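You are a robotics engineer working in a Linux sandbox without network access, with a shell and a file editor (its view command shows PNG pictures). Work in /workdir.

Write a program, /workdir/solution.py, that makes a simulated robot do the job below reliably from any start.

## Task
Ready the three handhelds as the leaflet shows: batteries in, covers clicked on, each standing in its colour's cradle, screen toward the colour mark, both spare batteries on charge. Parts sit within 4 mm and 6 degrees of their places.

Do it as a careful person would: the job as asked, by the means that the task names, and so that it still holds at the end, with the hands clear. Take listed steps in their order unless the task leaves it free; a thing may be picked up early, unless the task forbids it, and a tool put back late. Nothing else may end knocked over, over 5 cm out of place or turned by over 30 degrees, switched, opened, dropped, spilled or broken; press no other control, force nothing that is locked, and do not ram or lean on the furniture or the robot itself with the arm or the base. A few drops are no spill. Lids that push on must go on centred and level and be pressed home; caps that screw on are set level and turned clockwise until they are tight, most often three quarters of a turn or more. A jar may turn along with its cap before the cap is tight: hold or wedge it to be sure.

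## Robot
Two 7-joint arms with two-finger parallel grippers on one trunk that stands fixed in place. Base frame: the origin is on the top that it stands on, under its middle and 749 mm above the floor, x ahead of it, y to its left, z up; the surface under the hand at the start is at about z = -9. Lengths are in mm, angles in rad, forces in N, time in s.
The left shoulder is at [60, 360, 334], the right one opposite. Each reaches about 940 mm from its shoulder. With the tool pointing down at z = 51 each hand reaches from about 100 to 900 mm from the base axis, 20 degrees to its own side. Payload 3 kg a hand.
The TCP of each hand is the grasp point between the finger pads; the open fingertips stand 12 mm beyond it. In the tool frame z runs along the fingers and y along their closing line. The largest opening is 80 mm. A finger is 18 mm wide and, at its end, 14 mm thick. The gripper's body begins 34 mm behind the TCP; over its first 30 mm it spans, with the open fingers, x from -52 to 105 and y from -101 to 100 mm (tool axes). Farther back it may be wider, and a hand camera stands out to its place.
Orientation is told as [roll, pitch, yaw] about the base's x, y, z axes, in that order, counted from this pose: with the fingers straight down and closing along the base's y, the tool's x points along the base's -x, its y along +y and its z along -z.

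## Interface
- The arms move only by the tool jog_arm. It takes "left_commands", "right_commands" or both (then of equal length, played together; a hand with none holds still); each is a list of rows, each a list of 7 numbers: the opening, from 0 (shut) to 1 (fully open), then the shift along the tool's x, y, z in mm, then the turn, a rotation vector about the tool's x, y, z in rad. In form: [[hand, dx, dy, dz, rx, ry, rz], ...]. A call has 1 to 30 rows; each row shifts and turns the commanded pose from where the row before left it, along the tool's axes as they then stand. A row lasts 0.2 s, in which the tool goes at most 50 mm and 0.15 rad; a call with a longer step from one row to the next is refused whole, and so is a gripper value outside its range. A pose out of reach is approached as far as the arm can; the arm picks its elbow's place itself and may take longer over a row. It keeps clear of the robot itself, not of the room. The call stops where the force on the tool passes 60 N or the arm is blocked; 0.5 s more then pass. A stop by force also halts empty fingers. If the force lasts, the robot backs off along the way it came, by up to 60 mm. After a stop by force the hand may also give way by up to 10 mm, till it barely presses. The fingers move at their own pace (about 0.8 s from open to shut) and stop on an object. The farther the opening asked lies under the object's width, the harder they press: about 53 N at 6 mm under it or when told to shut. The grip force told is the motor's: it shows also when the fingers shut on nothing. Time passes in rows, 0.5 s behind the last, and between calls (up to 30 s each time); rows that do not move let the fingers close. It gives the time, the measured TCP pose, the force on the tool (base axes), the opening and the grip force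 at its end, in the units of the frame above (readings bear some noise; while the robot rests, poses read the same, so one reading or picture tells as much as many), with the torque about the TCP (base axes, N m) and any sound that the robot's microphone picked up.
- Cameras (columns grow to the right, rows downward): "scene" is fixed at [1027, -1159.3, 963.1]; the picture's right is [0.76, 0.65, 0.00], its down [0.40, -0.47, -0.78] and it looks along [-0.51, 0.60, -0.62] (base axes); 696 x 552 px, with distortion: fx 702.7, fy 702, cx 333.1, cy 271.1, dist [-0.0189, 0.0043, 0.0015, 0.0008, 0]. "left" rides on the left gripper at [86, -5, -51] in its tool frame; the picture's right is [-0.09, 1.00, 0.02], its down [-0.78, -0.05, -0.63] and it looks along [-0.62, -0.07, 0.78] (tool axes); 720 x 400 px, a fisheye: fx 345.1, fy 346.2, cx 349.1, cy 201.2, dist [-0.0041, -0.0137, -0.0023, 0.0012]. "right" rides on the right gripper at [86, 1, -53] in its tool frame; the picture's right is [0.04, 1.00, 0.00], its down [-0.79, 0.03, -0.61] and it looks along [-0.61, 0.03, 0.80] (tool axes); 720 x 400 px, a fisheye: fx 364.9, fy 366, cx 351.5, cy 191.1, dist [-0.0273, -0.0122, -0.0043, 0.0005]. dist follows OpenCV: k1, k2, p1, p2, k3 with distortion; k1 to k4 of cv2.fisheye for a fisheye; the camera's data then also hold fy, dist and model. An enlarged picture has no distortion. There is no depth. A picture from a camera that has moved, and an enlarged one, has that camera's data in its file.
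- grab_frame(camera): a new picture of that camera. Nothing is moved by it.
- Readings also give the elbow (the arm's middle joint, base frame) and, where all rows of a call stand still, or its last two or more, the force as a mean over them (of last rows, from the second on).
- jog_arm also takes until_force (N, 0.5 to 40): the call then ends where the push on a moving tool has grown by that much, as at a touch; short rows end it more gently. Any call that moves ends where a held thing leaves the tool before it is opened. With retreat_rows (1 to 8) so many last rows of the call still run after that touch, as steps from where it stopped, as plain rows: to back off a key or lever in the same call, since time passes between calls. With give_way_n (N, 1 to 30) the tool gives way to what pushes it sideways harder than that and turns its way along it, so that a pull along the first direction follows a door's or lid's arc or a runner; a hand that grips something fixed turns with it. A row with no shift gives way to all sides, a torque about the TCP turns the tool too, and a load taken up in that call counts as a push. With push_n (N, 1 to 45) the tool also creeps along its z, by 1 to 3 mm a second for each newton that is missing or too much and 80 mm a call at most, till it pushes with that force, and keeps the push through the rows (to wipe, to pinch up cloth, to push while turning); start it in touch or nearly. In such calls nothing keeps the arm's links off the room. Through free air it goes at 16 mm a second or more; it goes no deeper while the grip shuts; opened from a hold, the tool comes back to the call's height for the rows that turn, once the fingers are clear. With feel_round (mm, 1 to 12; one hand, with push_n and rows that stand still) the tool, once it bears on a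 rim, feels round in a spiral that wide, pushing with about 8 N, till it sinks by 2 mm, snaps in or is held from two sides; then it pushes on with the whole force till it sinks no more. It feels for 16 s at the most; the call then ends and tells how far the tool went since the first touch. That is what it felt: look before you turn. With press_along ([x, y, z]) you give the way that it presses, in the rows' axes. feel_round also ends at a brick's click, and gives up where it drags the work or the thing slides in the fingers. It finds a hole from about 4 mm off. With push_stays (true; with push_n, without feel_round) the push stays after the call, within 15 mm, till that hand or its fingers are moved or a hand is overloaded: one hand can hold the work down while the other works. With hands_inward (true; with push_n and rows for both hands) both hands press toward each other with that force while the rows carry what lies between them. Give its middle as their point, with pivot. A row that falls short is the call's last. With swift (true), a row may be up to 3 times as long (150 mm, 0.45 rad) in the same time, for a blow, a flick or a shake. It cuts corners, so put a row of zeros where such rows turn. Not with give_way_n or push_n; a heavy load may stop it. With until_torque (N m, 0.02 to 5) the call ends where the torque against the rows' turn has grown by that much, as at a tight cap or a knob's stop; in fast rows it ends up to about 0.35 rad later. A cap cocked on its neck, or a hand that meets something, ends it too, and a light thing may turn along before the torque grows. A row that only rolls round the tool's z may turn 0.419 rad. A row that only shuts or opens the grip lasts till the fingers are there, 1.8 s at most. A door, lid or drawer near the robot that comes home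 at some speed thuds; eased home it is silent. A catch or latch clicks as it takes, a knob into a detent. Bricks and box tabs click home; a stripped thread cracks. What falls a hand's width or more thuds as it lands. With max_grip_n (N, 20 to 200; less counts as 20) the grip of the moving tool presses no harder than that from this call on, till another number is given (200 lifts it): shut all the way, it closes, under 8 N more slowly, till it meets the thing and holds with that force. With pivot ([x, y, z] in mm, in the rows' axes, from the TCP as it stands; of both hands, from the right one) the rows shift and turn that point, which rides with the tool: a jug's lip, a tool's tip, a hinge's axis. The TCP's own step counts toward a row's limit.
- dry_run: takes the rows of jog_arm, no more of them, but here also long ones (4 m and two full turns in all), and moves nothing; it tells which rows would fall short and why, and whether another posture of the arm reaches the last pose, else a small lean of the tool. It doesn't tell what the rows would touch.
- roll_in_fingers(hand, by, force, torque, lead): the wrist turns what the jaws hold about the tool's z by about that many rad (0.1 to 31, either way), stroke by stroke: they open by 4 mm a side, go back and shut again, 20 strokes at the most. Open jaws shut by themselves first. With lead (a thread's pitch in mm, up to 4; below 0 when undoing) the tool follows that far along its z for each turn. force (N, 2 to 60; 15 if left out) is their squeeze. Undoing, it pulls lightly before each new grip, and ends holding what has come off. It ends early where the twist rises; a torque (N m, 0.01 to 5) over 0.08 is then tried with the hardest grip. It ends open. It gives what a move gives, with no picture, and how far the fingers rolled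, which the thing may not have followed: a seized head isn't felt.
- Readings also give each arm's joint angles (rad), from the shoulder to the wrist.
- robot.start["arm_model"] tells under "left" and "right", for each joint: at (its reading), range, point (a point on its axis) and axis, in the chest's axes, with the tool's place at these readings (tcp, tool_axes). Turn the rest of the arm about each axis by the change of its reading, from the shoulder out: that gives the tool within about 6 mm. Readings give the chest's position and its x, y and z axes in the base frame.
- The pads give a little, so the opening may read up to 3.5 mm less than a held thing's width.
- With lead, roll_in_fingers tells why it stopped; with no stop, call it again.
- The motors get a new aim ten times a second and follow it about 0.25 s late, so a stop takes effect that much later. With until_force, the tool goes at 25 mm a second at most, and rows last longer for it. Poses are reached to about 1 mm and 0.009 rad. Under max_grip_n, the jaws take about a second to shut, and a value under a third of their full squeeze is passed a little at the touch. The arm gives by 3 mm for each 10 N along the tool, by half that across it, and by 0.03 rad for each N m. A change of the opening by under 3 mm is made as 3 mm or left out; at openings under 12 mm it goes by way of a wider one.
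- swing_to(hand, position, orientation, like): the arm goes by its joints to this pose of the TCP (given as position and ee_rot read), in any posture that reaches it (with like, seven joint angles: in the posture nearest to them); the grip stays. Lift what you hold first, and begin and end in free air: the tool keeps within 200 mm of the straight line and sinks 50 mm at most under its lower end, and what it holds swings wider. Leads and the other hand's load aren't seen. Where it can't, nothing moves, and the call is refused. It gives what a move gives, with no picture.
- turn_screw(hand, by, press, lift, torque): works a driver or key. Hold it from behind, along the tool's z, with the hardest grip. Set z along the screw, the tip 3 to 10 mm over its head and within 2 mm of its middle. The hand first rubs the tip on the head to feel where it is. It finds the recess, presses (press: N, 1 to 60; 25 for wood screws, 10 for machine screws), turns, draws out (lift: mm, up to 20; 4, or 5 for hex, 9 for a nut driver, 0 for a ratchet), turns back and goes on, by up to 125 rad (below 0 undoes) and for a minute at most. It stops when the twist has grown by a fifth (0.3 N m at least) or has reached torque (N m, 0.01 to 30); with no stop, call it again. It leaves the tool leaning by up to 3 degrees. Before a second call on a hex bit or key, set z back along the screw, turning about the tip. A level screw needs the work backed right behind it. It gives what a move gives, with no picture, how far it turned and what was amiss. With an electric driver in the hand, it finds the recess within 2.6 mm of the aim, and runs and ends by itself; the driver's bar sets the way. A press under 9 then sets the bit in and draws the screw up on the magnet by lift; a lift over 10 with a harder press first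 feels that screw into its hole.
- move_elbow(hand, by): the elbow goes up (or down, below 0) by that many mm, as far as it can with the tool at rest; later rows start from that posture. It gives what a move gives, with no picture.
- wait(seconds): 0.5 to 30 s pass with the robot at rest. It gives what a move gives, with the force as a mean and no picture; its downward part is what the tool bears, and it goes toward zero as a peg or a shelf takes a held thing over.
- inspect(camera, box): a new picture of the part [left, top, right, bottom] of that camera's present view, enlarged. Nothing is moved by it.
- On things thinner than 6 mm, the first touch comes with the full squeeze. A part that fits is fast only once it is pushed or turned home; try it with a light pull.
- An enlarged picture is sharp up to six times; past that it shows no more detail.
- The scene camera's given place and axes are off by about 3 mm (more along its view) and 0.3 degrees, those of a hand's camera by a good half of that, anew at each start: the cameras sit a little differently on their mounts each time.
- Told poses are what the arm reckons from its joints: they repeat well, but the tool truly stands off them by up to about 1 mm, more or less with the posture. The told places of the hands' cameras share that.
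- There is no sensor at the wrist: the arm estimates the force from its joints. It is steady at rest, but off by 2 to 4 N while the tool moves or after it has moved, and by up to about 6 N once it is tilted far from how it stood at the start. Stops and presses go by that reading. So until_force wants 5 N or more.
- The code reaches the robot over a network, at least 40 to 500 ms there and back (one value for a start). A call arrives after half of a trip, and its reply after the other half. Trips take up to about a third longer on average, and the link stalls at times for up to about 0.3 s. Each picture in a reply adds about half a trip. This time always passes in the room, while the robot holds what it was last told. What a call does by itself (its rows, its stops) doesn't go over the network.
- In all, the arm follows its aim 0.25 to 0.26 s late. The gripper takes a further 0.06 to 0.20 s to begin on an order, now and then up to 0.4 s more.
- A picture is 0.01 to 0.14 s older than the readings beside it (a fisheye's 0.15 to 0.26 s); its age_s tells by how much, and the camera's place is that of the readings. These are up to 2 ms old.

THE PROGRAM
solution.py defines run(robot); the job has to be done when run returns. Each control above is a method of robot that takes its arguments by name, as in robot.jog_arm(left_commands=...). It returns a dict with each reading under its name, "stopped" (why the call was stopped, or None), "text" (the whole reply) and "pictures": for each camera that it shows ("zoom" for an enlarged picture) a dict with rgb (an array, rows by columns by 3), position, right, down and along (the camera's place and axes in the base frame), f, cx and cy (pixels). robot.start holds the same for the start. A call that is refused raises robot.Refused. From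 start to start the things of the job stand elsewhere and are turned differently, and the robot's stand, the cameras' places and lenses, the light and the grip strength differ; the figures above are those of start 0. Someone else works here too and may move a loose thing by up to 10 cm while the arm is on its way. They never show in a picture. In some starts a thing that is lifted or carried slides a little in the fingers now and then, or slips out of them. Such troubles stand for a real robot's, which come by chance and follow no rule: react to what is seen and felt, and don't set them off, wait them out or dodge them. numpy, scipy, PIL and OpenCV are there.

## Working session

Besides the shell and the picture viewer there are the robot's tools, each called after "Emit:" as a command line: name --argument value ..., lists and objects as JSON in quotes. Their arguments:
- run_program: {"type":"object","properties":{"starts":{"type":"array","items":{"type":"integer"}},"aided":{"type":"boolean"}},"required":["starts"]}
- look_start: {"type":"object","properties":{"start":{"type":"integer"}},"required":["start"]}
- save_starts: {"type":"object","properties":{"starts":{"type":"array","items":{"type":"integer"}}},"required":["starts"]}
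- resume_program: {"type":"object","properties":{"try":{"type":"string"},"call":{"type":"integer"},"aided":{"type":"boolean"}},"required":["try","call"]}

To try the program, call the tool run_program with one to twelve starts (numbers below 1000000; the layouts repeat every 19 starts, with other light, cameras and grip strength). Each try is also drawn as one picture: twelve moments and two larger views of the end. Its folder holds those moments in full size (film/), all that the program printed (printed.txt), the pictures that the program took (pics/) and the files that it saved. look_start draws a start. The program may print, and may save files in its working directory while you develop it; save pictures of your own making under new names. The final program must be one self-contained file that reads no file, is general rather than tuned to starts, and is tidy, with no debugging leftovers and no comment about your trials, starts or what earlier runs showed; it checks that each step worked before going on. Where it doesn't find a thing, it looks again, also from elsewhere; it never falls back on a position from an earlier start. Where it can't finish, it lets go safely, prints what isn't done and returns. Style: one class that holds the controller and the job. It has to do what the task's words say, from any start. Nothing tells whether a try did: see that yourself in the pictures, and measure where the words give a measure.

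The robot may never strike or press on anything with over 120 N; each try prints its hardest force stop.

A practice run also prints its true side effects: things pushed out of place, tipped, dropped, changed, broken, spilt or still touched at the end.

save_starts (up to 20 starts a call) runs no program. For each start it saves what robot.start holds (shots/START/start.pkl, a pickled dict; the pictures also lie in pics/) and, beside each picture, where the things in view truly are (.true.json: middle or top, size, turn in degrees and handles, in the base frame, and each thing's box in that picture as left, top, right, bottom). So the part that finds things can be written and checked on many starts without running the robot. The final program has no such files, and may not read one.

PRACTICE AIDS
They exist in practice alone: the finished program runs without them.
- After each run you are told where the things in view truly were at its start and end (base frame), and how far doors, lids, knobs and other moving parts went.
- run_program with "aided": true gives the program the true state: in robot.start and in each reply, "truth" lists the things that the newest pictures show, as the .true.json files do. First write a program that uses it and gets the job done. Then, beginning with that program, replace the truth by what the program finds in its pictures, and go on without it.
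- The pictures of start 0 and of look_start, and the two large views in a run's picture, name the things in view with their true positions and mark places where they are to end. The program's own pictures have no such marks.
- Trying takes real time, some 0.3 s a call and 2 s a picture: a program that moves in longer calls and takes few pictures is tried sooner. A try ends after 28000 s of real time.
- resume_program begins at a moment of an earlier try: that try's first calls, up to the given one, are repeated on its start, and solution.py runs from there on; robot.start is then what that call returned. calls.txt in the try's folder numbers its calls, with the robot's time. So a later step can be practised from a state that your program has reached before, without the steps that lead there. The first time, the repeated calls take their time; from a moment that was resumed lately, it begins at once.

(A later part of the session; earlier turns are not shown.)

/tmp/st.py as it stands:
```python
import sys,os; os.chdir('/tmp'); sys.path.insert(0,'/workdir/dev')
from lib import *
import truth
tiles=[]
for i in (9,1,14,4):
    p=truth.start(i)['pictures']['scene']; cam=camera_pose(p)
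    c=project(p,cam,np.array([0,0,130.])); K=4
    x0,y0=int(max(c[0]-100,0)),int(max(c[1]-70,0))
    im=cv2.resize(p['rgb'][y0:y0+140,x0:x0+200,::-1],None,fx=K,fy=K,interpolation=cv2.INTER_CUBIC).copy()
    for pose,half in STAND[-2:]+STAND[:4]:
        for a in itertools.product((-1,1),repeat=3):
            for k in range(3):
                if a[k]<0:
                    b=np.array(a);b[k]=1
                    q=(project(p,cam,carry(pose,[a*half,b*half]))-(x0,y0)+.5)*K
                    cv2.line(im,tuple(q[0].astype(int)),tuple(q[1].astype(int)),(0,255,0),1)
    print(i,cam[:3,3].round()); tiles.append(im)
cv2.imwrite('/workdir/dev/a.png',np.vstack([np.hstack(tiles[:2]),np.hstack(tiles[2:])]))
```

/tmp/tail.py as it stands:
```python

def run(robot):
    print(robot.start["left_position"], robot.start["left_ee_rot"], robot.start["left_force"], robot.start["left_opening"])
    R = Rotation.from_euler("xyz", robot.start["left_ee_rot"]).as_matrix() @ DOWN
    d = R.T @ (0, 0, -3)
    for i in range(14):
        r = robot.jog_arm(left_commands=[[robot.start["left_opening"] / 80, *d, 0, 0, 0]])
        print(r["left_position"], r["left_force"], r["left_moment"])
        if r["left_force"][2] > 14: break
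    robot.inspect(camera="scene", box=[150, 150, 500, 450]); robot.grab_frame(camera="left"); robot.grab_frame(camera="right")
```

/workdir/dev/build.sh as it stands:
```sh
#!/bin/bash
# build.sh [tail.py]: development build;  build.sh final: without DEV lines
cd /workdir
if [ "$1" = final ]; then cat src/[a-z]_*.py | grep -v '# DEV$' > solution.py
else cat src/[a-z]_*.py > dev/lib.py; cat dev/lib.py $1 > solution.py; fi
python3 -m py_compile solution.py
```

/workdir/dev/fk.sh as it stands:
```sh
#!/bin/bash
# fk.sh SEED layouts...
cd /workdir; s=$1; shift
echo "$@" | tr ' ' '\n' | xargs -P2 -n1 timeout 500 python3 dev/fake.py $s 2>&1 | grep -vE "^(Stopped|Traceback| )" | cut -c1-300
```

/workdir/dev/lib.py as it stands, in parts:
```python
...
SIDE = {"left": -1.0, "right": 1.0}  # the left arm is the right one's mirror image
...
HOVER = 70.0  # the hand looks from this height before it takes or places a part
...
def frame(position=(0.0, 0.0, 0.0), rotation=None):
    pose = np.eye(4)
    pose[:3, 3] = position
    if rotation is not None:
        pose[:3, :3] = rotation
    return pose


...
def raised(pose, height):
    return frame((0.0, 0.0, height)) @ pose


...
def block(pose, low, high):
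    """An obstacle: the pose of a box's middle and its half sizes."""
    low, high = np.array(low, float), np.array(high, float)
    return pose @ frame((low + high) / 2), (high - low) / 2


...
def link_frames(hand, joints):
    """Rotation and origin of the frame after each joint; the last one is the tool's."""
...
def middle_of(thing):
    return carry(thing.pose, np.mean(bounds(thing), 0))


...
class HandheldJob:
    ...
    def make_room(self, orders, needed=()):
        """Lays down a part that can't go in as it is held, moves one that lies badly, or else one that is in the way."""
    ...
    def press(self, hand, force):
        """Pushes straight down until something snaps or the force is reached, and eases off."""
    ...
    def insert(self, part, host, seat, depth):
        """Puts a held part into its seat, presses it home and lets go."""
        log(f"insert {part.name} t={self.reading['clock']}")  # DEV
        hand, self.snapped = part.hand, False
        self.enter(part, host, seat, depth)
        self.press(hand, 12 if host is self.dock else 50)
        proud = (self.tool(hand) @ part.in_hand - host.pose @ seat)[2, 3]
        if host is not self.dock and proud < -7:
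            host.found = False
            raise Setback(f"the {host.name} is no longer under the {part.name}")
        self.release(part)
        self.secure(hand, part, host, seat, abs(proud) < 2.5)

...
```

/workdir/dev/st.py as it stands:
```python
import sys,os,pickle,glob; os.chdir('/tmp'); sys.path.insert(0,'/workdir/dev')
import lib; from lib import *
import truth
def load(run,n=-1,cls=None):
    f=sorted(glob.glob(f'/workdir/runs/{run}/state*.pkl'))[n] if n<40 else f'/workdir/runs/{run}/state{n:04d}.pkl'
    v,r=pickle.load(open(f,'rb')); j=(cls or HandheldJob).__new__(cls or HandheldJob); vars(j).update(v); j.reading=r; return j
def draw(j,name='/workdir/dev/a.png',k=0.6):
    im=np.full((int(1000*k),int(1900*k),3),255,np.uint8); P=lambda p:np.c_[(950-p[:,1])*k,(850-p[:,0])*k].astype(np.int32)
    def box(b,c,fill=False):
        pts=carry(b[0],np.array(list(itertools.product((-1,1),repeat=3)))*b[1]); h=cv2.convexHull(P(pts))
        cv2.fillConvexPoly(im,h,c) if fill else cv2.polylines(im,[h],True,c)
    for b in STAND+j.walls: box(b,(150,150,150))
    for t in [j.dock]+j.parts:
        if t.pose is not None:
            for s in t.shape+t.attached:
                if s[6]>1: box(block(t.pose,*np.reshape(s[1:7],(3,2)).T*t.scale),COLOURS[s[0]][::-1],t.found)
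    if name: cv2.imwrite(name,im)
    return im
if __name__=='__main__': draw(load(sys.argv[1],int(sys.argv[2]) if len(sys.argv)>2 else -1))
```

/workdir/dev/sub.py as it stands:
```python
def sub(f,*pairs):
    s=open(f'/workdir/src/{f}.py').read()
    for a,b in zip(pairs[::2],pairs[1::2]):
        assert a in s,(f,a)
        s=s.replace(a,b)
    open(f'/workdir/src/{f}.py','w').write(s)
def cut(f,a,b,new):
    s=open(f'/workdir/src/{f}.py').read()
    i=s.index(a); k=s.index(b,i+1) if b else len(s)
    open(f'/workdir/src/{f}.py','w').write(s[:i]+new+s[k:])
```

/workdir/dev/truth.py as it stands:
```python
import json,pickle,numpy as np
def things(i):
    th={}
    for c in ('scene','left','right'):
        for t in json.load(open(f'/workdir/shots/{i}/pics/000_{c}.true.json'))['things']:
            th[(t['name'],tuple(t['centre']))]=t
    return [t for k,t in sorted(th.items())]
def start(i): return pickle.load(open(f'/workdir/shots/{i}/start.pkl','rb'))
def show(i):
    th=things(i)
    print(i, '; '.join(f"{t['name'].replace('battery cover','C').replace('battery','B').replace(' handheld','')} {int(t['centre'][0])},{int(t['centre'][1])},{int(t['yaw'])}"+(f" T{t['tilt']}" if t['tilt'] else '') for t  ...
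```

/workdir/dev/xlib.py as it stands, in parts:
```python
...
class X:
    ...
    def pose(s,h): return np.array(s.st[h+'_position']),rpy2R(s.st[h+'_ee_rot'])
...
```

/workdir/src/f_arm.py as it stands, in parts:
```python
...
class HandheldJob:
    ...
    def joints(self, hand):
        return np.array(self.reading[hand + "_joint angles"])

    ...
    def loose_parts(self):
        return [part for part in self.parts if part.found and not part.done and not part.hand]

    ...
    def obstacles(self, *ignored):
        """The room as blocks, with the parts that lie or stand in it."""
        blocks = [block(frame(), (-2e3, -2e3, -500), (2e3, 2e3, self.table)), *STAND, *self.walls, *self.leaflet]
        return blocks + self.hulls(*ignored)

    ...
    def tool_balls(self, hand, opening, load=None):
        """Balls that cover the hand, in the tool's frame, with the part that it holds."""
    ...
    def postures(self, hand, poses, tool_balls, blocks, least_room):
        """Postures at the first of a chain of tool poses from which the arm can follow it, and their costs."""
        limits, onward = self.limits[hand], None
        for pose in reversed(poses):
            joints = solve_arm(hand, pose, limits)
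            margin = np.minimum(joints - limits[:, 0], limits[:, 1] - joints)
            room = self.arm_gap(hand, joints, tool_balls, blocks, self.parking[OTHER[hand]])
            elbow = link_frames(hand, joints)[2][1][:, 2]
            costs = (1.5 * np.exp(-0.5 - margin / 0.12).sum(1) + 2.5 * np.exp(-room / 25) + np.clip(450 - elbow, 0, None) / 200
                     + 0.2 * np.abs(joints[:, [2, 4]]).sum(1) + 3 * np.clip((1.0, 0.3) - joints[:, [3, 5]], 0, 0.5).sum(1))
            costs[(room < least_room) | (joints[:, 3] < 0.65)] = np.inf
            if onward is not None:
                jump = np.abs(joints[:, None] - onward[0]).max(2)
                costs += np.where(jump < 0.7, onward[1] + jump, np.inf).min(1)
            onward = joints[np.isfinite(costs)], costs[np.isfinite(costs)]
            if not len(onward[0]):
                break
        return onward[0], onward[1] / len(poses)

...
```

```bash
cd /workdir && for r in 025_start54 030_start73 033_start92; do grep -E -A9 "^(relocate|shove) battery.*\[ *-1[0-9]\. -2" runs/$r/log.txt | grep -E "^(pick|reloc|shove|SET|insert)|posture" | tr -s ' ' | cut -c1-150; echo; done; ls runs/033_start92/film
```

```text
relocate battery left [ -14. -217.] -> [ 121. -154.] cost 5.49
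pick battery left t=613.0

relocate battery left [ -14. -216.] -> [ 121. -155.] cost 5.62
pick battery left t=616.5
 posture off [ 1.47 -1.04 -0. 1.73 0.03 1.02 -1.46] [-0.16 -0.97 -0.11 1.62 1.55 1.84 -2.1 ]
pick battery right t=691.3

relocate battery left [ -14. -217.] -> [ 211. -166.] cost 5.75
pick battery left t=794.1
 posture off [ 0.89 -1.33 0.59 1.73 -0.36 1.02 -0.46] [ 1.41 -0.92 0.78 1.67 -1.07 1.37 -0.11]
 posture off [ 0.7 -1.4 0.85 1.56 0.2 1.48 -1.24] [ 1.16 -0.65 1.27 1.52 -0.7 1.67 -0.67]
 posture off [ 0.47 -1.18 0.06 1.89 0.15 1.32 -0.91] [ 1.05 -1.14 0.06 1.88 -0.38 1.38 -0.52]

00_0s.png
01_40s.png
02_80s.png
03_115s.png
04_166s.png
05_237s.png
06_295s.png
07_411s.png
08_573s.png
09_708s.png
10_831s.png
11_958s.png
```

```bash
cd /workdir && cat > /tmp/t4.py <<'E'
import sys; sys.path.insert(0,'/workdir/dev')
from st import *
import time
class J(HandheldJob):
    def pick(s,part,hand,grasp):
        J_,c=s.postures(hand,[raised(part.pose@grasp,HOVER),part.pose@grasp],s.tool_balls(hand,0),s.obstacles(part),2)
        print('PICK',part.name,hand,grasp[:3,3].round(),grasp[:3,2].round(2),J_[c.argmin()].round(2),[f[1].round() for f in link_frames(hand,J_[c.argmin()])[2::2]])
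    def lay_down(s,*a): pass
    def shove(s,part,hand,c,o,shift): print('SHOVE',part.name,hand,o,shift.round())
F=sorted(glob.glob('/workdir/runs/033_start92/state*.pkl'))
for wall in (0,1):
    j=load('033_start92',-2,J); t=time.time(); print([(p.name,middle_of(p).round()) for p in j.loose_parts()])
    if wall: j.walls.append(block(frame(),(-600,-5,0),(-60,5,900)))
    for k in range(3):
        try: j.make_room(j.steps[3]); break
        except Setback as e:
            print(e)
            for p in j.parts: p.found=True
    print(round(time.time()-t))
E
python3 /tmp/t4.py
```

```text
[('battery', array([ -14., -217.,    5.]))]
PICK battery left [13.  0. 16.] [-0.22  0.   -0.98] [-0.32 -0.88  2.07  2.17  1.35  0.68 -0.8 ] [array([-173.,  206.,  504.]), array([-68., -95., 274.]), array([ -13., -204.,   85.])]
5
[('battery', array([ -14., -217.,    5.]))]
PICK battery right [13.  0. 16.] [-0.22  0.   -0.98] [ 2.6   0.26 -0.88  2.8  -2.56 -0.46 -0.34] [array([ -20., -238.,  626.]), array([ 26., -81., 269.]), array([ -13., -204.,   85.])]
4
```

View /workdir/runs/033_start92/film/10_831s.png

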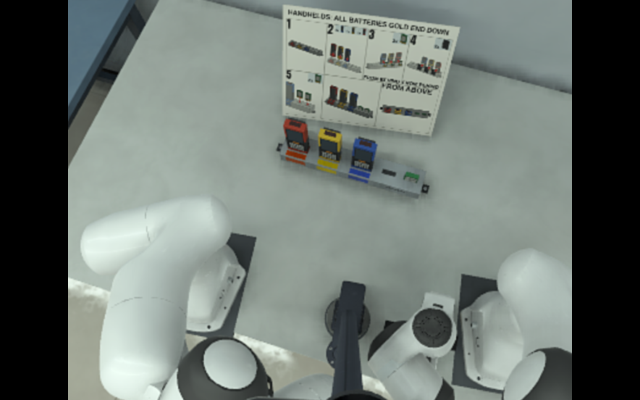

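```bash
cd /workdir && python3 - <<'E'
exec(open('dev/sub.py').read())
sub('f_arm','''            elbow = link_frames(hand, joints)[2][1][:, 2]
            costs = (1.5 * np.exp(-0.5 - margin / 0.12).sum(1) + 2.5 * np.exp(-room / 25) + np.clip(450 - elbow, 0, None) / 200
                     + 0.2 * np.abs(joints[:, [2, 4]]).sum(1) + 3 * np.clip((1.0, 0.3) - joints[:, [3, 5]], 0, 0.5).sum(1))
''','''            (_, elbow), (_, wrist) = link_frames(hand, joints)[2:5:2]
            behind_mast = (elbow[:, 0] < 0) & (SIDE[hand] * wrist[:, 1] > 0)
            costs = (1.5 * np.exp(-0.5 - margin / 0.12).sum(1) + 2.5 * np.exp(-room / 25) + 4 * behind_mast
                     + np.clip(450 - elbow[:, 2], 0, None) / 200 + 0.2 * np.abs(joints[:, [2, 4]]).sum(1)
                     + 3 * np.clip((1.0, 0.3) - joints[:, [3, 5]], 0, 0.5).sum(1))
''')
sub('i_handle','self.press(hand, 12 if host is self.dock else 50)','self.press(hand, 12 if host is self.dock else 42 if part.kind == "battery" else 50)')
E
dev/build.sh; timeout 560 dev/fk.sh 0 16 2 11 18 | cut -c1-140
```

```text
2 99s left 0 maxpick 3.3 rred rblu ryel SB:no_clear_way rbat []
16 105s left 0 maxpick 6.3 rred rblu rbat SB:no_clear_way SB:no_clear_way rbat []
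11 58s left 0 maxpick 3.4 ryel rcov rbat SB:at_the_parts DRAGbat []
18 60s left 0 maxpick 2.9 rred rcov ryel rblu rbat rbat []
```

```bash
cd /workdir && cp -r src /tmp/src_034 && dev/build.sh && grep -c behind_mast solution.py
```

```text
2
```

Emit:
run_program --starts '[97,111,98,99,101,103,104,105,106,107,108,109]'

```text
start 97: the program ran to its end; ended at 343 s after 260 calls; force stops 0; side effects: none; picture: runs/034_start97/film.png
truly, at the start (base frame, mm): red handheld middle [218.0, -123.0, 11.0], turned 83.0 degrees; battery middle [237.0, -614.0, 3.0], turned -142.0 degrees; yellow handheld middle [296.0, -333.0, 11.0], turned -6.0 degrees; battery middle [147.0, -510.0, 3.0], turned -123.0 degrees; blue handheld middle [197.0, -46.0, 11.0], turned -97.0 degrees; battery middle [236.0, -494.0, 3.0], turned -117.0 degrees; battery middle [296.0, 302.0, 3.0], turned -140.0 degrees; battery middle [142.0, -226.0, 3.0], turned 30.0 degrees; battery cover middle [326.0, 111.0, 4.0], turned 50.0 degrees; battery cover middle [458.0, -496.0, 4.0], turned 167.0 degrees; battery cover middle [142.0, 99.0, 4.0], turned 58.0 degrees; leaflet middle [605.0, -30.0, 131.0], turned -96.0 degrees
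truly, at the end (base frame, mm): red handheld middle [217.0, -121.0, 11.0], turned 83.0 degrees; yellow handheld middle [295.0, -334.0, 11.0], turned -5.0 degrees; battery middle [147.0, -510.0, 3.0], turned -123.0 degrees; blue handheld middle [197.0, -46.0, 11.0], turned -97.0 degrees; battery middle [295.0, -345.0, 15.0], turned -5.0 degrees; battery middle [228.0, -123.0, 15.0], turned 83.0 degrees; battery middle [142.0, -226.0, 3.0], turned 30.0 degrees; battery cover middle [186.0, -45.0, 18.0], turned 83.0 degrees; battery cover middle [368.0, -573.0, 4.0], turned -180.0 degrees; battery cover middle [142.0, 99.0, 4.0], turned 58.0 degrees
Stopped, as the cover can't go in as it is held. Not done: the red handheld's cover, the yellow handheld's cover, the red handheld in its cradle, the yellow handheld in its cradle, the blue handheld in its cradle, a spare battery, a spare battery.

start 111: the program ran to its end; ended at 855 s after 481 calls; force stops 0; side effects: none; picture: runs/034_start111/film.png
truly, at the start (base frame, mm): red handheld middle [143.0, 217.0, 13.0], turned -89.0 degrees; battery middle [108.0, -187.0, 5.0], turned -163.0 degrees; yellow handheld middle [214.0, 83.0, 13.0], turned 67.0 degrees; battery middle [287.0, -135.0, 5.0], turned -47.0 degrees; blue handheld middle [135.0, -41.0, 13.0], turned 99.0 degrees; battery middle [-14.0, -216.0, 5.0], turned -4.0 degrees; battery middle [464.0, -234.0, 5.0], turned -9.0 degrees; battery middle [366.0, -212.0, 5.0], turned -121.0 degrees; battery cover middle [394.0, 298.0, 6.0], turned -117.0 degrees; battery cover middle [254.0, 294.0, 6.0], turned 55.0 degrees; battery cover middle [321.0, 465.0, 6.0], turned -171.0 degrees; leaflet middle [611.0, 66.0, 131.0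], turned -89.0 degrees
truly, at the end (base frame, mm): red handheld middle [410.0, 201.0, 86.0], turned 83.0 degrees; battery middle [370.0, -100.0, 38.0], turned 83.0 degrees; yellow handheld middle [399.0, 114.0, 86.0], turned 83.0 degrees; blue handheld middle [389.0, 28.0, 86.0], turned 83.0 degrees; battery middle [377.0, -42.0, 38.0], turned -97.0 degrees; battery cover middle [406.0, 114.0, 75.0], turned -97.0 degrees; battery cover middle [395.0, 27.0, 75.0], turned 83.0 degrees; battery cover middle [417.0, 200.0, 75.0], turned -97.0 degrees

start 98: the program ran to its end; ended at 734 s after 440 calls; force stops 0; side effects: none; picture: runs/034_start98/film.png
truly, at the start (base frame, mm): red handheld middle [140.0, 1.0, 10.0], turned 2.0 degrees; battery middle [302.0, -241.0, 2.0], turned 115.0 degrees; yellow handheld middle [200.0, -140.0, 10.0], turned 91.0 degrees; battery middle [237.0, -357.0, 2.0], turned 173.0 degrees; blue handheld middle [293.0, 32.0, 10.0], turned -87.0 degrees; battery middle [341.0, -98.0, 2.0], turned -24.0 degrees; battery middle [296.0, 224.0, 2.0], turned 1.0 degrees; battery middle [411.0, -466.0, 2.0], turned 66.0 degrees; battery cover middle [415.0, 354.0, 3.0], turned 77.0 degrees; battery cover middle [200.0, 133.0, 3.0], turned 38.0 degrees; battery cover middle [399.0, -323.0, 3.0], turned 85.0 degrees; leaflet middle [655.0, 72.0, 139.0], turned -93.0 degrees
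truly, at the end (base frame, mm): red handheld middle [423.0, 117.0, 87.0], turned 92.0 degrees; yellow handheld middle [427.0, 26.0, 87.0], turned 93.0 degrees; battery middle [431.0, -142.0, 37.0], turned -87.0 degrees; blue handheld middle [431.0, -65.0, 87.0], turned 92.0 degrees; battery middle [434.0, -203.0, 37.0], turned -87.0 degrees; battery cover middle [438.0, -65.0, 75.0], turned 92.0 degrees; battery cover middle [430.0, 117.0, 75.0], turned 92.0 degrees; battery cover middle [434.0, 26.0, 75.0], turned 93.0 degrees

start 99: the program ran to its end; ended at 952 s after 451 calls; force stops 0; side effects: none; picture: runs/034_start99/film.png
truly, at the start (base frame, mm): red handheld middle [255.0, 194.0, 3.0], turned 74.0 degrees; battery middle [293.0, -124.0, -4.0], turned 178.0 degrees; yellow handheld middle [160.0, 57.0, 3.0], turned 85.0 degrees; battery middle [297.0, 74.0, -4.0], turned 173.0 degrees; blue handheld middle [265.0, 283.0, 3.0], turned -107.0 degrees; battery middle [250.0, -212.0, -4.0], turned -61.0 degrees; battery middle [506.0, -120.0, -4.0], turned 66.0 degrees; battery middle [87.0, -103.0, -4.0], turned 8.0 degrees; battery cover middle [354.0, 426.0, -3.0], turned 17.0 degrees; battery cover middle [208.0, 487.0, -3.0], turned -96.0 degrees; battery cover middle [249.0, 662.0, -3.0], turned -101.0 degrees; leaflet middle [597.0, 116.0, 113.0], turned -79.0 degrees
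truly, at the end (base frame, mm): red handheld middle [400.0, 314.0, 74.0], turned 92.0 degrees; yellow handheld middle [403.0, 229.0, 74.0], turned 92.0 degrees; blue handheld middle [405.0, 146.0, 74.0], turned 92.0 degrees; battery middle [405.0, 75.0, 27.0], turned -88.0 degrees; battery middle [406.0, 19.0, 27.0], turned -88.0 degrees; battery cover middle [411.0, 146.0, 63.0], turned 92.0 degrees

start 101: the program ran to its end; ended at 992 s after 506 calls; force stops 0; side effects: none; picture: runs/034_start101/film.png
truly, at the start (base frame, mm): red handheld middle [372.0, -338.0, 11.0], turned 24.0 degrees; battery middle [234.0, -125.0, 4.0], turned -31.0 degrees; yellow handheld middle [241.0, 200.0, 11.0], turned -94.0 degrees; battery middle [82.0, -125.0, 4.0], turned -66.0 degrees; blue handheld middle [263.0, 60.0, 11.0], turned -95.0 degrees; battery middle [320.0, -96.0, 4.0], turned -140.0 degrees; battery middle [312.0, -18.0, 4.0], turned -101.0 degrees; battery middle [129.0, 472.0, 4.0], turned 125.0 degrees; battery cover middle [85.0, 172.0, 5.0], turned 134.0 degrees; battery cover middle [308.0, -452.0, 5.0], turned 32.0 degrees; leaflet middle [659.0, 34.0, 139.0], turned -77.0 degrees
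truly, at the end (base frame, mm): red handheld middle [401.0, 220.0, 82.0], turned 94.0 degrees; battery middle [405.0, 221.0, 72.0], turned 94.0 degrees; yellow handheld middle [406.0, 135.0, 82.0], turned 94.0 degrees; battery middle [420.0, -75.0, 36.0], turned 94.0 degrees; blue handheld middle [413.0, 52.0, 82.0], turned 94.0 degrees; battery middle [415.0, -20.0, 36.0], turned 95.0 degrees; battery cover middle [408.0, 221.0, 72.0], turned 94.0 degrees; battery cover middle [419.0, 52.0, 72.0], turned -86.0 degrees

start 103: the program ran to its end; ended at 726 s after 417 calls; force stops 0; side effects: none; picture: runs/034_start103/film.png
truly, at the start (base frame, mm): red handheld middle [367.0, -291.0, 5.0], turned 122.0 degrees; battery middle [84.0, 37.0, -3.0], turned -56.0 degrees; yellow handheld middle [311.0, -184.0, 5.0], turned -28.0 degrees; battery middle [397.0, -515.0, -3.0], turned -176.0 degrees; blue handheld middle [57.0, -181.0, 5.0], turned -39.0 degrees; battery middle [559.0, -597.0, -3.0], turned 17.0 degrees; battery middle [359.0, -414.0, -3.0], turned -79.0 degrees; battery middle [193.0, 76.0, -3.0], turned 0.0 degrees; battery cover middle [505.0, -494.0, -2.0], turned 131.0 degrees; battery cover middle [174.0, -11.0, -2.0], turned 136.0 degrees; battery cover middle [760.0, -361.0, -2.0], turned -82.0 degrees; leaflet middle [588.0, 30.0, 116.0], turned -37.0 degrees
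truly, at the end (base frame, mm): red handheld middle [353.0, -25.0, 79.0], turned 129.0 degrees; battery middle [508.0, -221.0, 31.0], turned 129.0 degrees; yellow handheld middle [409.0, -93.0, 79.0], turned 129.0 degrees; blue handheld middle [464.0, -162.0, 79.0], turned 129.0 degrees; battery middle [546.0, -266.0, 31.0], turned -51.0 degrees; battery cover middle [469.0, -157.0, 68.0], turned -51.0 degrees; battery cover middle [359.0, -21.0, 68.0], turned -51.0 degrees

start 104: the program ran to its end; ended at 777 s after 457 calls; force stops 0; side effects: none; picture: runs/034_start104/film.png
truly, at the start (base frame, mm): red handheld middle [232.0, 133.0, 13.0], turned 45.0 degrees; battery middle [302.0, -199.0, 6.0], turned -161.0 degrees; yellow handheld middle [231.0, 4.0, 13.0], turned -98.0 degrees; battery middle [443.0, -413.0, 6.0], turned -28.0 degrees; blue handheld middle [206.0, -103.0, 13.0], turned 94.0 degrees; battery middle [211.0, -186.0, 6.0], turned -16.0 degrees; battery middle [473.0, 286.0, 6.0], turned -51.0 degrees; battery middle [298.0, -298.0, 6.0], turned 47.0 degrees; battery cover middle [229.0, 324.0, 7.0], turned -33.0 degrees; battery cover middle [254.0, 411.0, 7.0], turned -19.0 degrees; battery cover middle [305.0, -411.0, 7.0], turned 160.0 degrees; leaflet middle [663.0, -32.0, 137.0], turned -93.0 degrees
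truly, at the end (base frame, mm): red handheld middle [421.0, 146.0, 86.0], turned 83.0 degrees; battery middle [382.0, -155.0, 38.0], turned 83.0 degrees; yellow handheld middle [410.0, 60.0, 86.0], turned 83.0 degrees; blue handheld middle [400.0, -27.0, 86.0], turned 83.0 degrees; battery middle [389.0, -97.0, 38.0], turned 82.0 degrees; battery cover middle [417.0, 59.0, 75.0], turned 83.0 degrees; battery cover middle [407.0, -28.0, 75.0], turned -97.0 degrees; battery cover middle [427.0, 145.0, 75.0], turned -97.0 degrees

start 105: the program ran to its end; ended at 1097 s after 637 calls; force stops 0; side effects: none; picture: runs/034_start105/film.png
truly, at the start (base frame, mm): red handheld middle [290.0, -175.0, 5.0], turned 91.0 degrees; battery middle [309.0, -491.0, -2.0], turned 1.0 degrees; yellow handheld middle [284.0, -370.0, 5.0], turned 82.0 degrees; battery middle [380.0, -687.0, -2.0], turned -18.0 degrees; blue handheld middle [203.0, -269.0, 5.0], turned 100.0 degrees; battery middle [270.0, 47.0, -2.0], turned -139.0 degrees; battery middle [97.0, -44.0, -2.0], turned 0.0 degrees; battery middle [208.0, -458.0, -2.0], turned 99.0 degrees; battery cover middle [419.0, -630.0, -1.0], turned 64.0 degrees; battery cover middle [439.0, 11.0, -1.0], turned 140.0 degrees; battery cover middle [184.0, -565.0, -1.0], turned 132.0 degrees; leaflet middle [658.0, -320.0, 130.0], turned -100.0 degrees
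truly, at the end (base frame, mm): red handheld middle [416.0, -123.0, 77.0], turned 89.0 degrees; yellow handheld middle [414.0, -209.0, 77.0], turned 89.0 degrees; blue handheld middle [412.0, -296.0, 77.0], turned 89.0 degrees; battery middle [406.0, -425.0, 30.0], turned 89.0 degrees; battery middle [407.0, -367.0, 30.0], turned 89.0 degrees; battery cover middle [423.0, -123.0, 67.0], turned 89.0 degrees; battery cover middle [419.0, -296.0, 67.0], turned 89.0 degrees; battery cover middle [421.0, -209.0, 67.0], turned 89.0 degrees

start 106: the program ran to its end; ended at 253 s after 168 calls; force stops 0; side effects: none; picture: runs/034_start106/film.png
truly, at the start (base frame, mm): red handheld middle [394.0, 584.0, 14.0], turned 171.0 degrees; battery middle [79.0, 480.0, 6.0], turned -121.0 degrees; yellow handheld middle [246.0, 307.0, 14.0], turned 172.0 degrees; battery middle [318.0, -124.0, 6.0], turned -86.0 degrees; blue handheld middle [179.0, 66.0, 14.0], turned 173.0 degrees; battery middle [338.0, 402.0, 6.0], turned -161.0 degrees; battery middle [300.0, 94.0, 6.0], turned -81.0 degrees; battery middle [532.0, -27.0, 6.0], turned 79.0 degrees; battery cover middle [358.0, -215.0, 7.0], turned -138.0 degrees; battery cover middle [246.0, 440.0, 7.0], turned -86.0 degrees; battery cover middle [348.0, -12.0, 7.0], turned 58.0 degrees; leaflet middle [650.0, 310.0, 135.0], turned -106.0 degrees
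truly, at the end (base frame, mm): red handheld middle [394.0, 584.0, 14.0], turned 171.0 degrees; battery middle [79.0, 480.0, 6.0], turned -121.0 degrees; yellow handheld middle [246.0, 307.0, 14.0], turned 172.0 degrees; battery middle [318.0, -124.0, 6.0], turned -86.0 degrees; blue handheld middle [179.0, 66.0, 14.0], turned 173.0 degrees; battery middle [338.0, 402.0, 6.0], turned -161.0 degrees; battery middle [300.0, 94.0, 6.0], turned -81.0 degrees; battery middle [532.0, -27.0, 6.0], turned 79.0 degrees; battery cover middle [358.0, -215.0, 7.0], turned -138.0 degrees; battery cover middle [246.0, 440.0, 7.0], turned -86.0 degrees; battery cover middle [348.0, -12.0, 7.0], turned 58.0 degrees
Stopped, as the dock doesn't look as expected. Not done: the whole job.

start 107: the program ran to its end; ended at 819 s after 470 calls; force stops 0; side effects: none; picture: runs/034_start107/film.png
truly, at the start (base frame, mm): red handheld middle [207.0, 226.0, 10.0], turned 131.0 degrees; battery middle [452.0, -204.0, 2.0], turned 73.0 degrees; yellow handheld middle [294.0, -124.0, 10.0], turned -74.0 degrees; blue handheld middle [305.0, 9.0, 10.0], turned -96.0 degrees; battery middle [231.0, -227.0, 2.0], turned 144.0 degrees; battery middle [378.0, 523.0, 2.0], turned 71.0 degrees; battery middle [320.0, 317.0, 2.0], turned 103.0 degrees; battery cover middle [543.0, -291.0, 3.0], turned 19.0 degrees; battery cover middle [170.0, 476.0, 3.0], turned 168.0 degrees; battery cover middle [330.0, -290.0, 3.0], turned -61.0 degrees; leaflet middle [682.0, -2.0, 121.0], turned -85.0 degrees
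truly, at the end (base frame, mm): red handheld middle [417.0, 229.0, 86.0], turned 97.0 degrees; yellow handheld middle [429.0, 139.0, 86.0], turned 97.0 degrees; battery middle [446.0, -27.0, 36.0], turned -83.0 degrees; blue handheld middle [439.0, 49.0, 86.0], turned 97.0 degrees; battery middle [452.0, -87.0, 36.0], turned 97.0 degrees; battery middle [422.0, 229.0, 74.0], turned 97.0 degrees; battery cover middle [446.0, 50.0, 75.0], turned -83.0 degrees; battery cover middle [424.0, 230.0, 75.0], turned 97.0 degrees; battery cover middle [436.0, 140.0, 75.0], turned 97.0 degrees

start 108: the program ran to its end; ended at 974 s after 490 calls; force stops 0; side effects: none; picture: runs/034_start108/film.png
truly, at the start (base frame, mm): red handheld middle [291.0, -164.0, 14.0], turned -105.0 degrees; battery middle [465.0, -377.0, 5.0], turned -135.0 degrees; yellow handheld middle [267.0, 14.0, 14.0], turned 71.0 degrees; battery middle [319.0, -340.0, 5.0], turned -65.0 degrees; blue handheld middle [168.0, 206.0, 14.0], turned 135.0 degrees; battery middle [210.0, -278.0, 5.0], turned -13.0 degrees; battery middle [113.0, -231.0, 5.0], turned 105.0 degrees; battery middle [412.0, -297.0, 5.0], turned -121.0 degrees; battery cover middle [300.0, 252.0, 6.0], turned 174.0 degrees; battery cover middle [257.0, 386.0, 6.0], turned -155.0 degrees; battery cover middle [365.0, 426.0, 6.0], turned -156.0 degrees; leaflet middle [616.0, -102.0, 128.0], turned -96.0 degrees
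truly, at the end (base frame, mm): red handheld middle [456.0, 172.0, 95.0], turned 85.0 degrees; yellow handheld middle [449.0, 76.0, 95.0], turned 85.0 degrees; blue handheld middle [441.0, -22.0, 95.0], turned 85.0 degrees; battery middle [425.0, -168.0, 42.0], turned -95.0 degrees; battery middle [432.0, -102.0, 42.0], turned -94.0 degrees; battery cover middle [449.0, -23.0, 83.0], turned -95.0 degrees

start 109: the program ran to its end; ended at 828 s after 479 calls; force stops 0; side effects: none; picture: runs/034_start109/film.png
truly, at the start (base frame, mm): red handheld middle [248.0, 383.0, 12.0], turned 99.0 degrees; battery middle [199.0, 490.0, 4.0], turned 119.0 degrees; yellow handheld middle [54.0, 143.0, 12.0], turned 121.0 degrees; battery middle [248.0, 83.0, 4.0], turned -42.0 degrees; blue handheld middle [244.0, 298.0, 12.0], turned -75.0 degrees; battery middle [106.0, -35.0, 4.0], turned -66.0 degrees; battery middle [212.0, -135.0, 4.0], turned 168.0 degrees; battery middle [286.0, -44.0, 4.0], turned -158.0 degrees; battery cover middle [397.0, -99.0, 5.0], turned -40.0 degrees; battery cover middle [364.0, 643.0, 5.0], turned 124.0 degrees; battery cover middle [79.0, 564.0, 5.0], turned 34.0 degrees; leaflet middle [559.0, 310.0, 141.0], turned -90.0 degrees
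truly, at the end (base frame, mm): red handheld middle [387.0, 449.0, 93.0], turned 90.0 degrees; battery middle [386.0, 113.0, 40.0], turned -90.0 degrees; yellow handheld middle [388.0, 353.0, 93.0], turned 90.0 degrees; blue handheld middle [388.0, 257.0, 93.0], turned 90.0 degrees; battery middle [386.0, 177.0, 40.0], turned -90.0 degrees; battery cover middle [395.0, 353.0, 80.0], turned -90.0 degrees; battery cover middle [394.0, 449.0, 80.0], turned 90.0 degrees; battery cover middle [395.0, 257.0, 80.0], turned -90.0 degrees
```

```bash
cd /workdir && wc -l src/* && ls runs | tail -15
```

```text
    18 src/a_head.py
    32 src/b_robot_const.py
    52 src/c_shapes.py
   144 src/d_geom.py
   163 src/e_things.py
   264 src/e_vision.py
   285 src/f_arm.py
   287 src/g_look.py
   198 src/h_plan.py
   256 src/i_handle.py
   150 src/j_job.py
  1849 total
033_start92
033_start93
033_start97
034_start101
034_start103
034_start104
034_start105
034_start106
034_start107
034_start108
034_start109
034_start111
034_start97
034_start98
034_start99
```

```bash
cd /workdir && cut -c1-260 runs/034_start106/log.txt | head -40; ls runs/034_start106 runs/034_start106/pics | head -50
```

```text
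dock [437.8 299.4  -5. ] s 1.072 sup 0.64 cov 1.00
tips right [ 2.13 -0.56 -1.44] sup 1.00 cov 1.00
tips left [0.08 1.51 1.35] sup 1.00 cov 1.00
dock [443.8 302.8  -1.7] s 1.0644 sup 0.49 cov 0.97
SETBACK the dock doesn't look as expected
dock [437.8 299.4  -5. ] s 1.072 sup 0.63 cov 1.00
tips right [ 0.02  0.   -0.02] sup 1.00 cov 1.00
tips left [0. 0. 0.] sup 1.00 cov 1.00
dock [444.6 302.9  -1.6] s 1.0648 sup 0.51 cov 0.97
SETBACK the dock doesn't look as expected
dock [437.8 299.4  -5. ] s 1.072 sup 0.63 cov 1.00
tips right [ 0.  0. -0.] sup 1.00 cov 1.00
tips left [-0. -0.  0.] sup 1.00 cov 1.00
dock [444.6 302.8  -1.5] s 1.0650 sup 0.51 cov 0.97
SETBACK the dock doesn't look as expected
dock [437.8 299.4  -5. ] s 1.072 sup 0.63 cov 1.00
tips right [-0.  0.  0.] sup 1.00 cov 1.00
tips left [-0. -0. -0.] sup 1.00 cov 1.00
dock [444.6 302.7  -1.6] s 1.0642 sup 0.50 cov 0.97
SETBACK the dock doesn't look as expected
dock [437.8 299.4  -5. ] s 1.072 sup 0.63 cov 1.00
tips right [ 0.  0. -0.] sup 1.00 cov 1.00
tips left [ 0.  0. -0.] sup 1.00 cov 1.00
dock [444.5 302.7  -1.6] s 1.0642 sup 0.50 cov 0.97
SETBACK the dock doesn't look as expected
dock [437.8 299.4  -5. ] s 1.072 sup 0.63 cov 1.00
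tips right [ 0. -0.  0.] sup 1.00 cov 1.00
tips left [-0. -0.  0.] sup 1.00 cov 1.00
dock [443.8 302.9  -1.4] s 1.0638 sup 0.47 cov 0.97
SETBACK the dock doesn't look as expected
dock [437.8 299.4  -5. ] s 1.072 sup 0.63 cov 1.00
tips right [-0.  0. -0.] sup 1.00 cov 1.00
tips left [ 0.  0. -0.] sup 1.00 cov 1.00
dock [444.7 302.7  -1.8] s 1.0651 sup 0.50 cov 0.97
SETBACK the dock doesn't look as expected
dock [437.8 299.4  -5. ] s 1.072 sup 0.63 cov 1.00
tips right [-0. -0. -0.] sup 1.00 cov 1.00
tips left [-0. -0.  0.] sup 1.00 cov 1.00
dock [444.5 302.9  -1.8] s 1.0653 sup 0.50 cov 0.97
SETBACK the dock doesn't look as expected
runs/034_start106:
calls.txt
film
film.png
log.txt
pics
printed.txt
solution.py

runs/034_start106/pics:
000_left.json
000_left.png
000_right.json
000_right.png
000_scene.json
000_scene.png
007_right.json
007_right.png
014_left.json
014_left.png
015_zoom.json
015_zoom.png
018_zoom.json
018_zoom.png
022_zoom.json
022_zoom.png
023_zoom.json
023_zoom.png
024_left.json
024_left.png
033_right.json
033_right.png
040_left.json
040_left.png
041_zoom.json
041_zoom.png
044_zoom.json
044_zoom.png
048_zoom.json
048_zoom.png
049_zoom.json
049_zoom.png
051_left.json
051_left.png
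060_right.json
060_right.png
066_left.json
066_left.png
067_zoom.json
067_zoom.png
```

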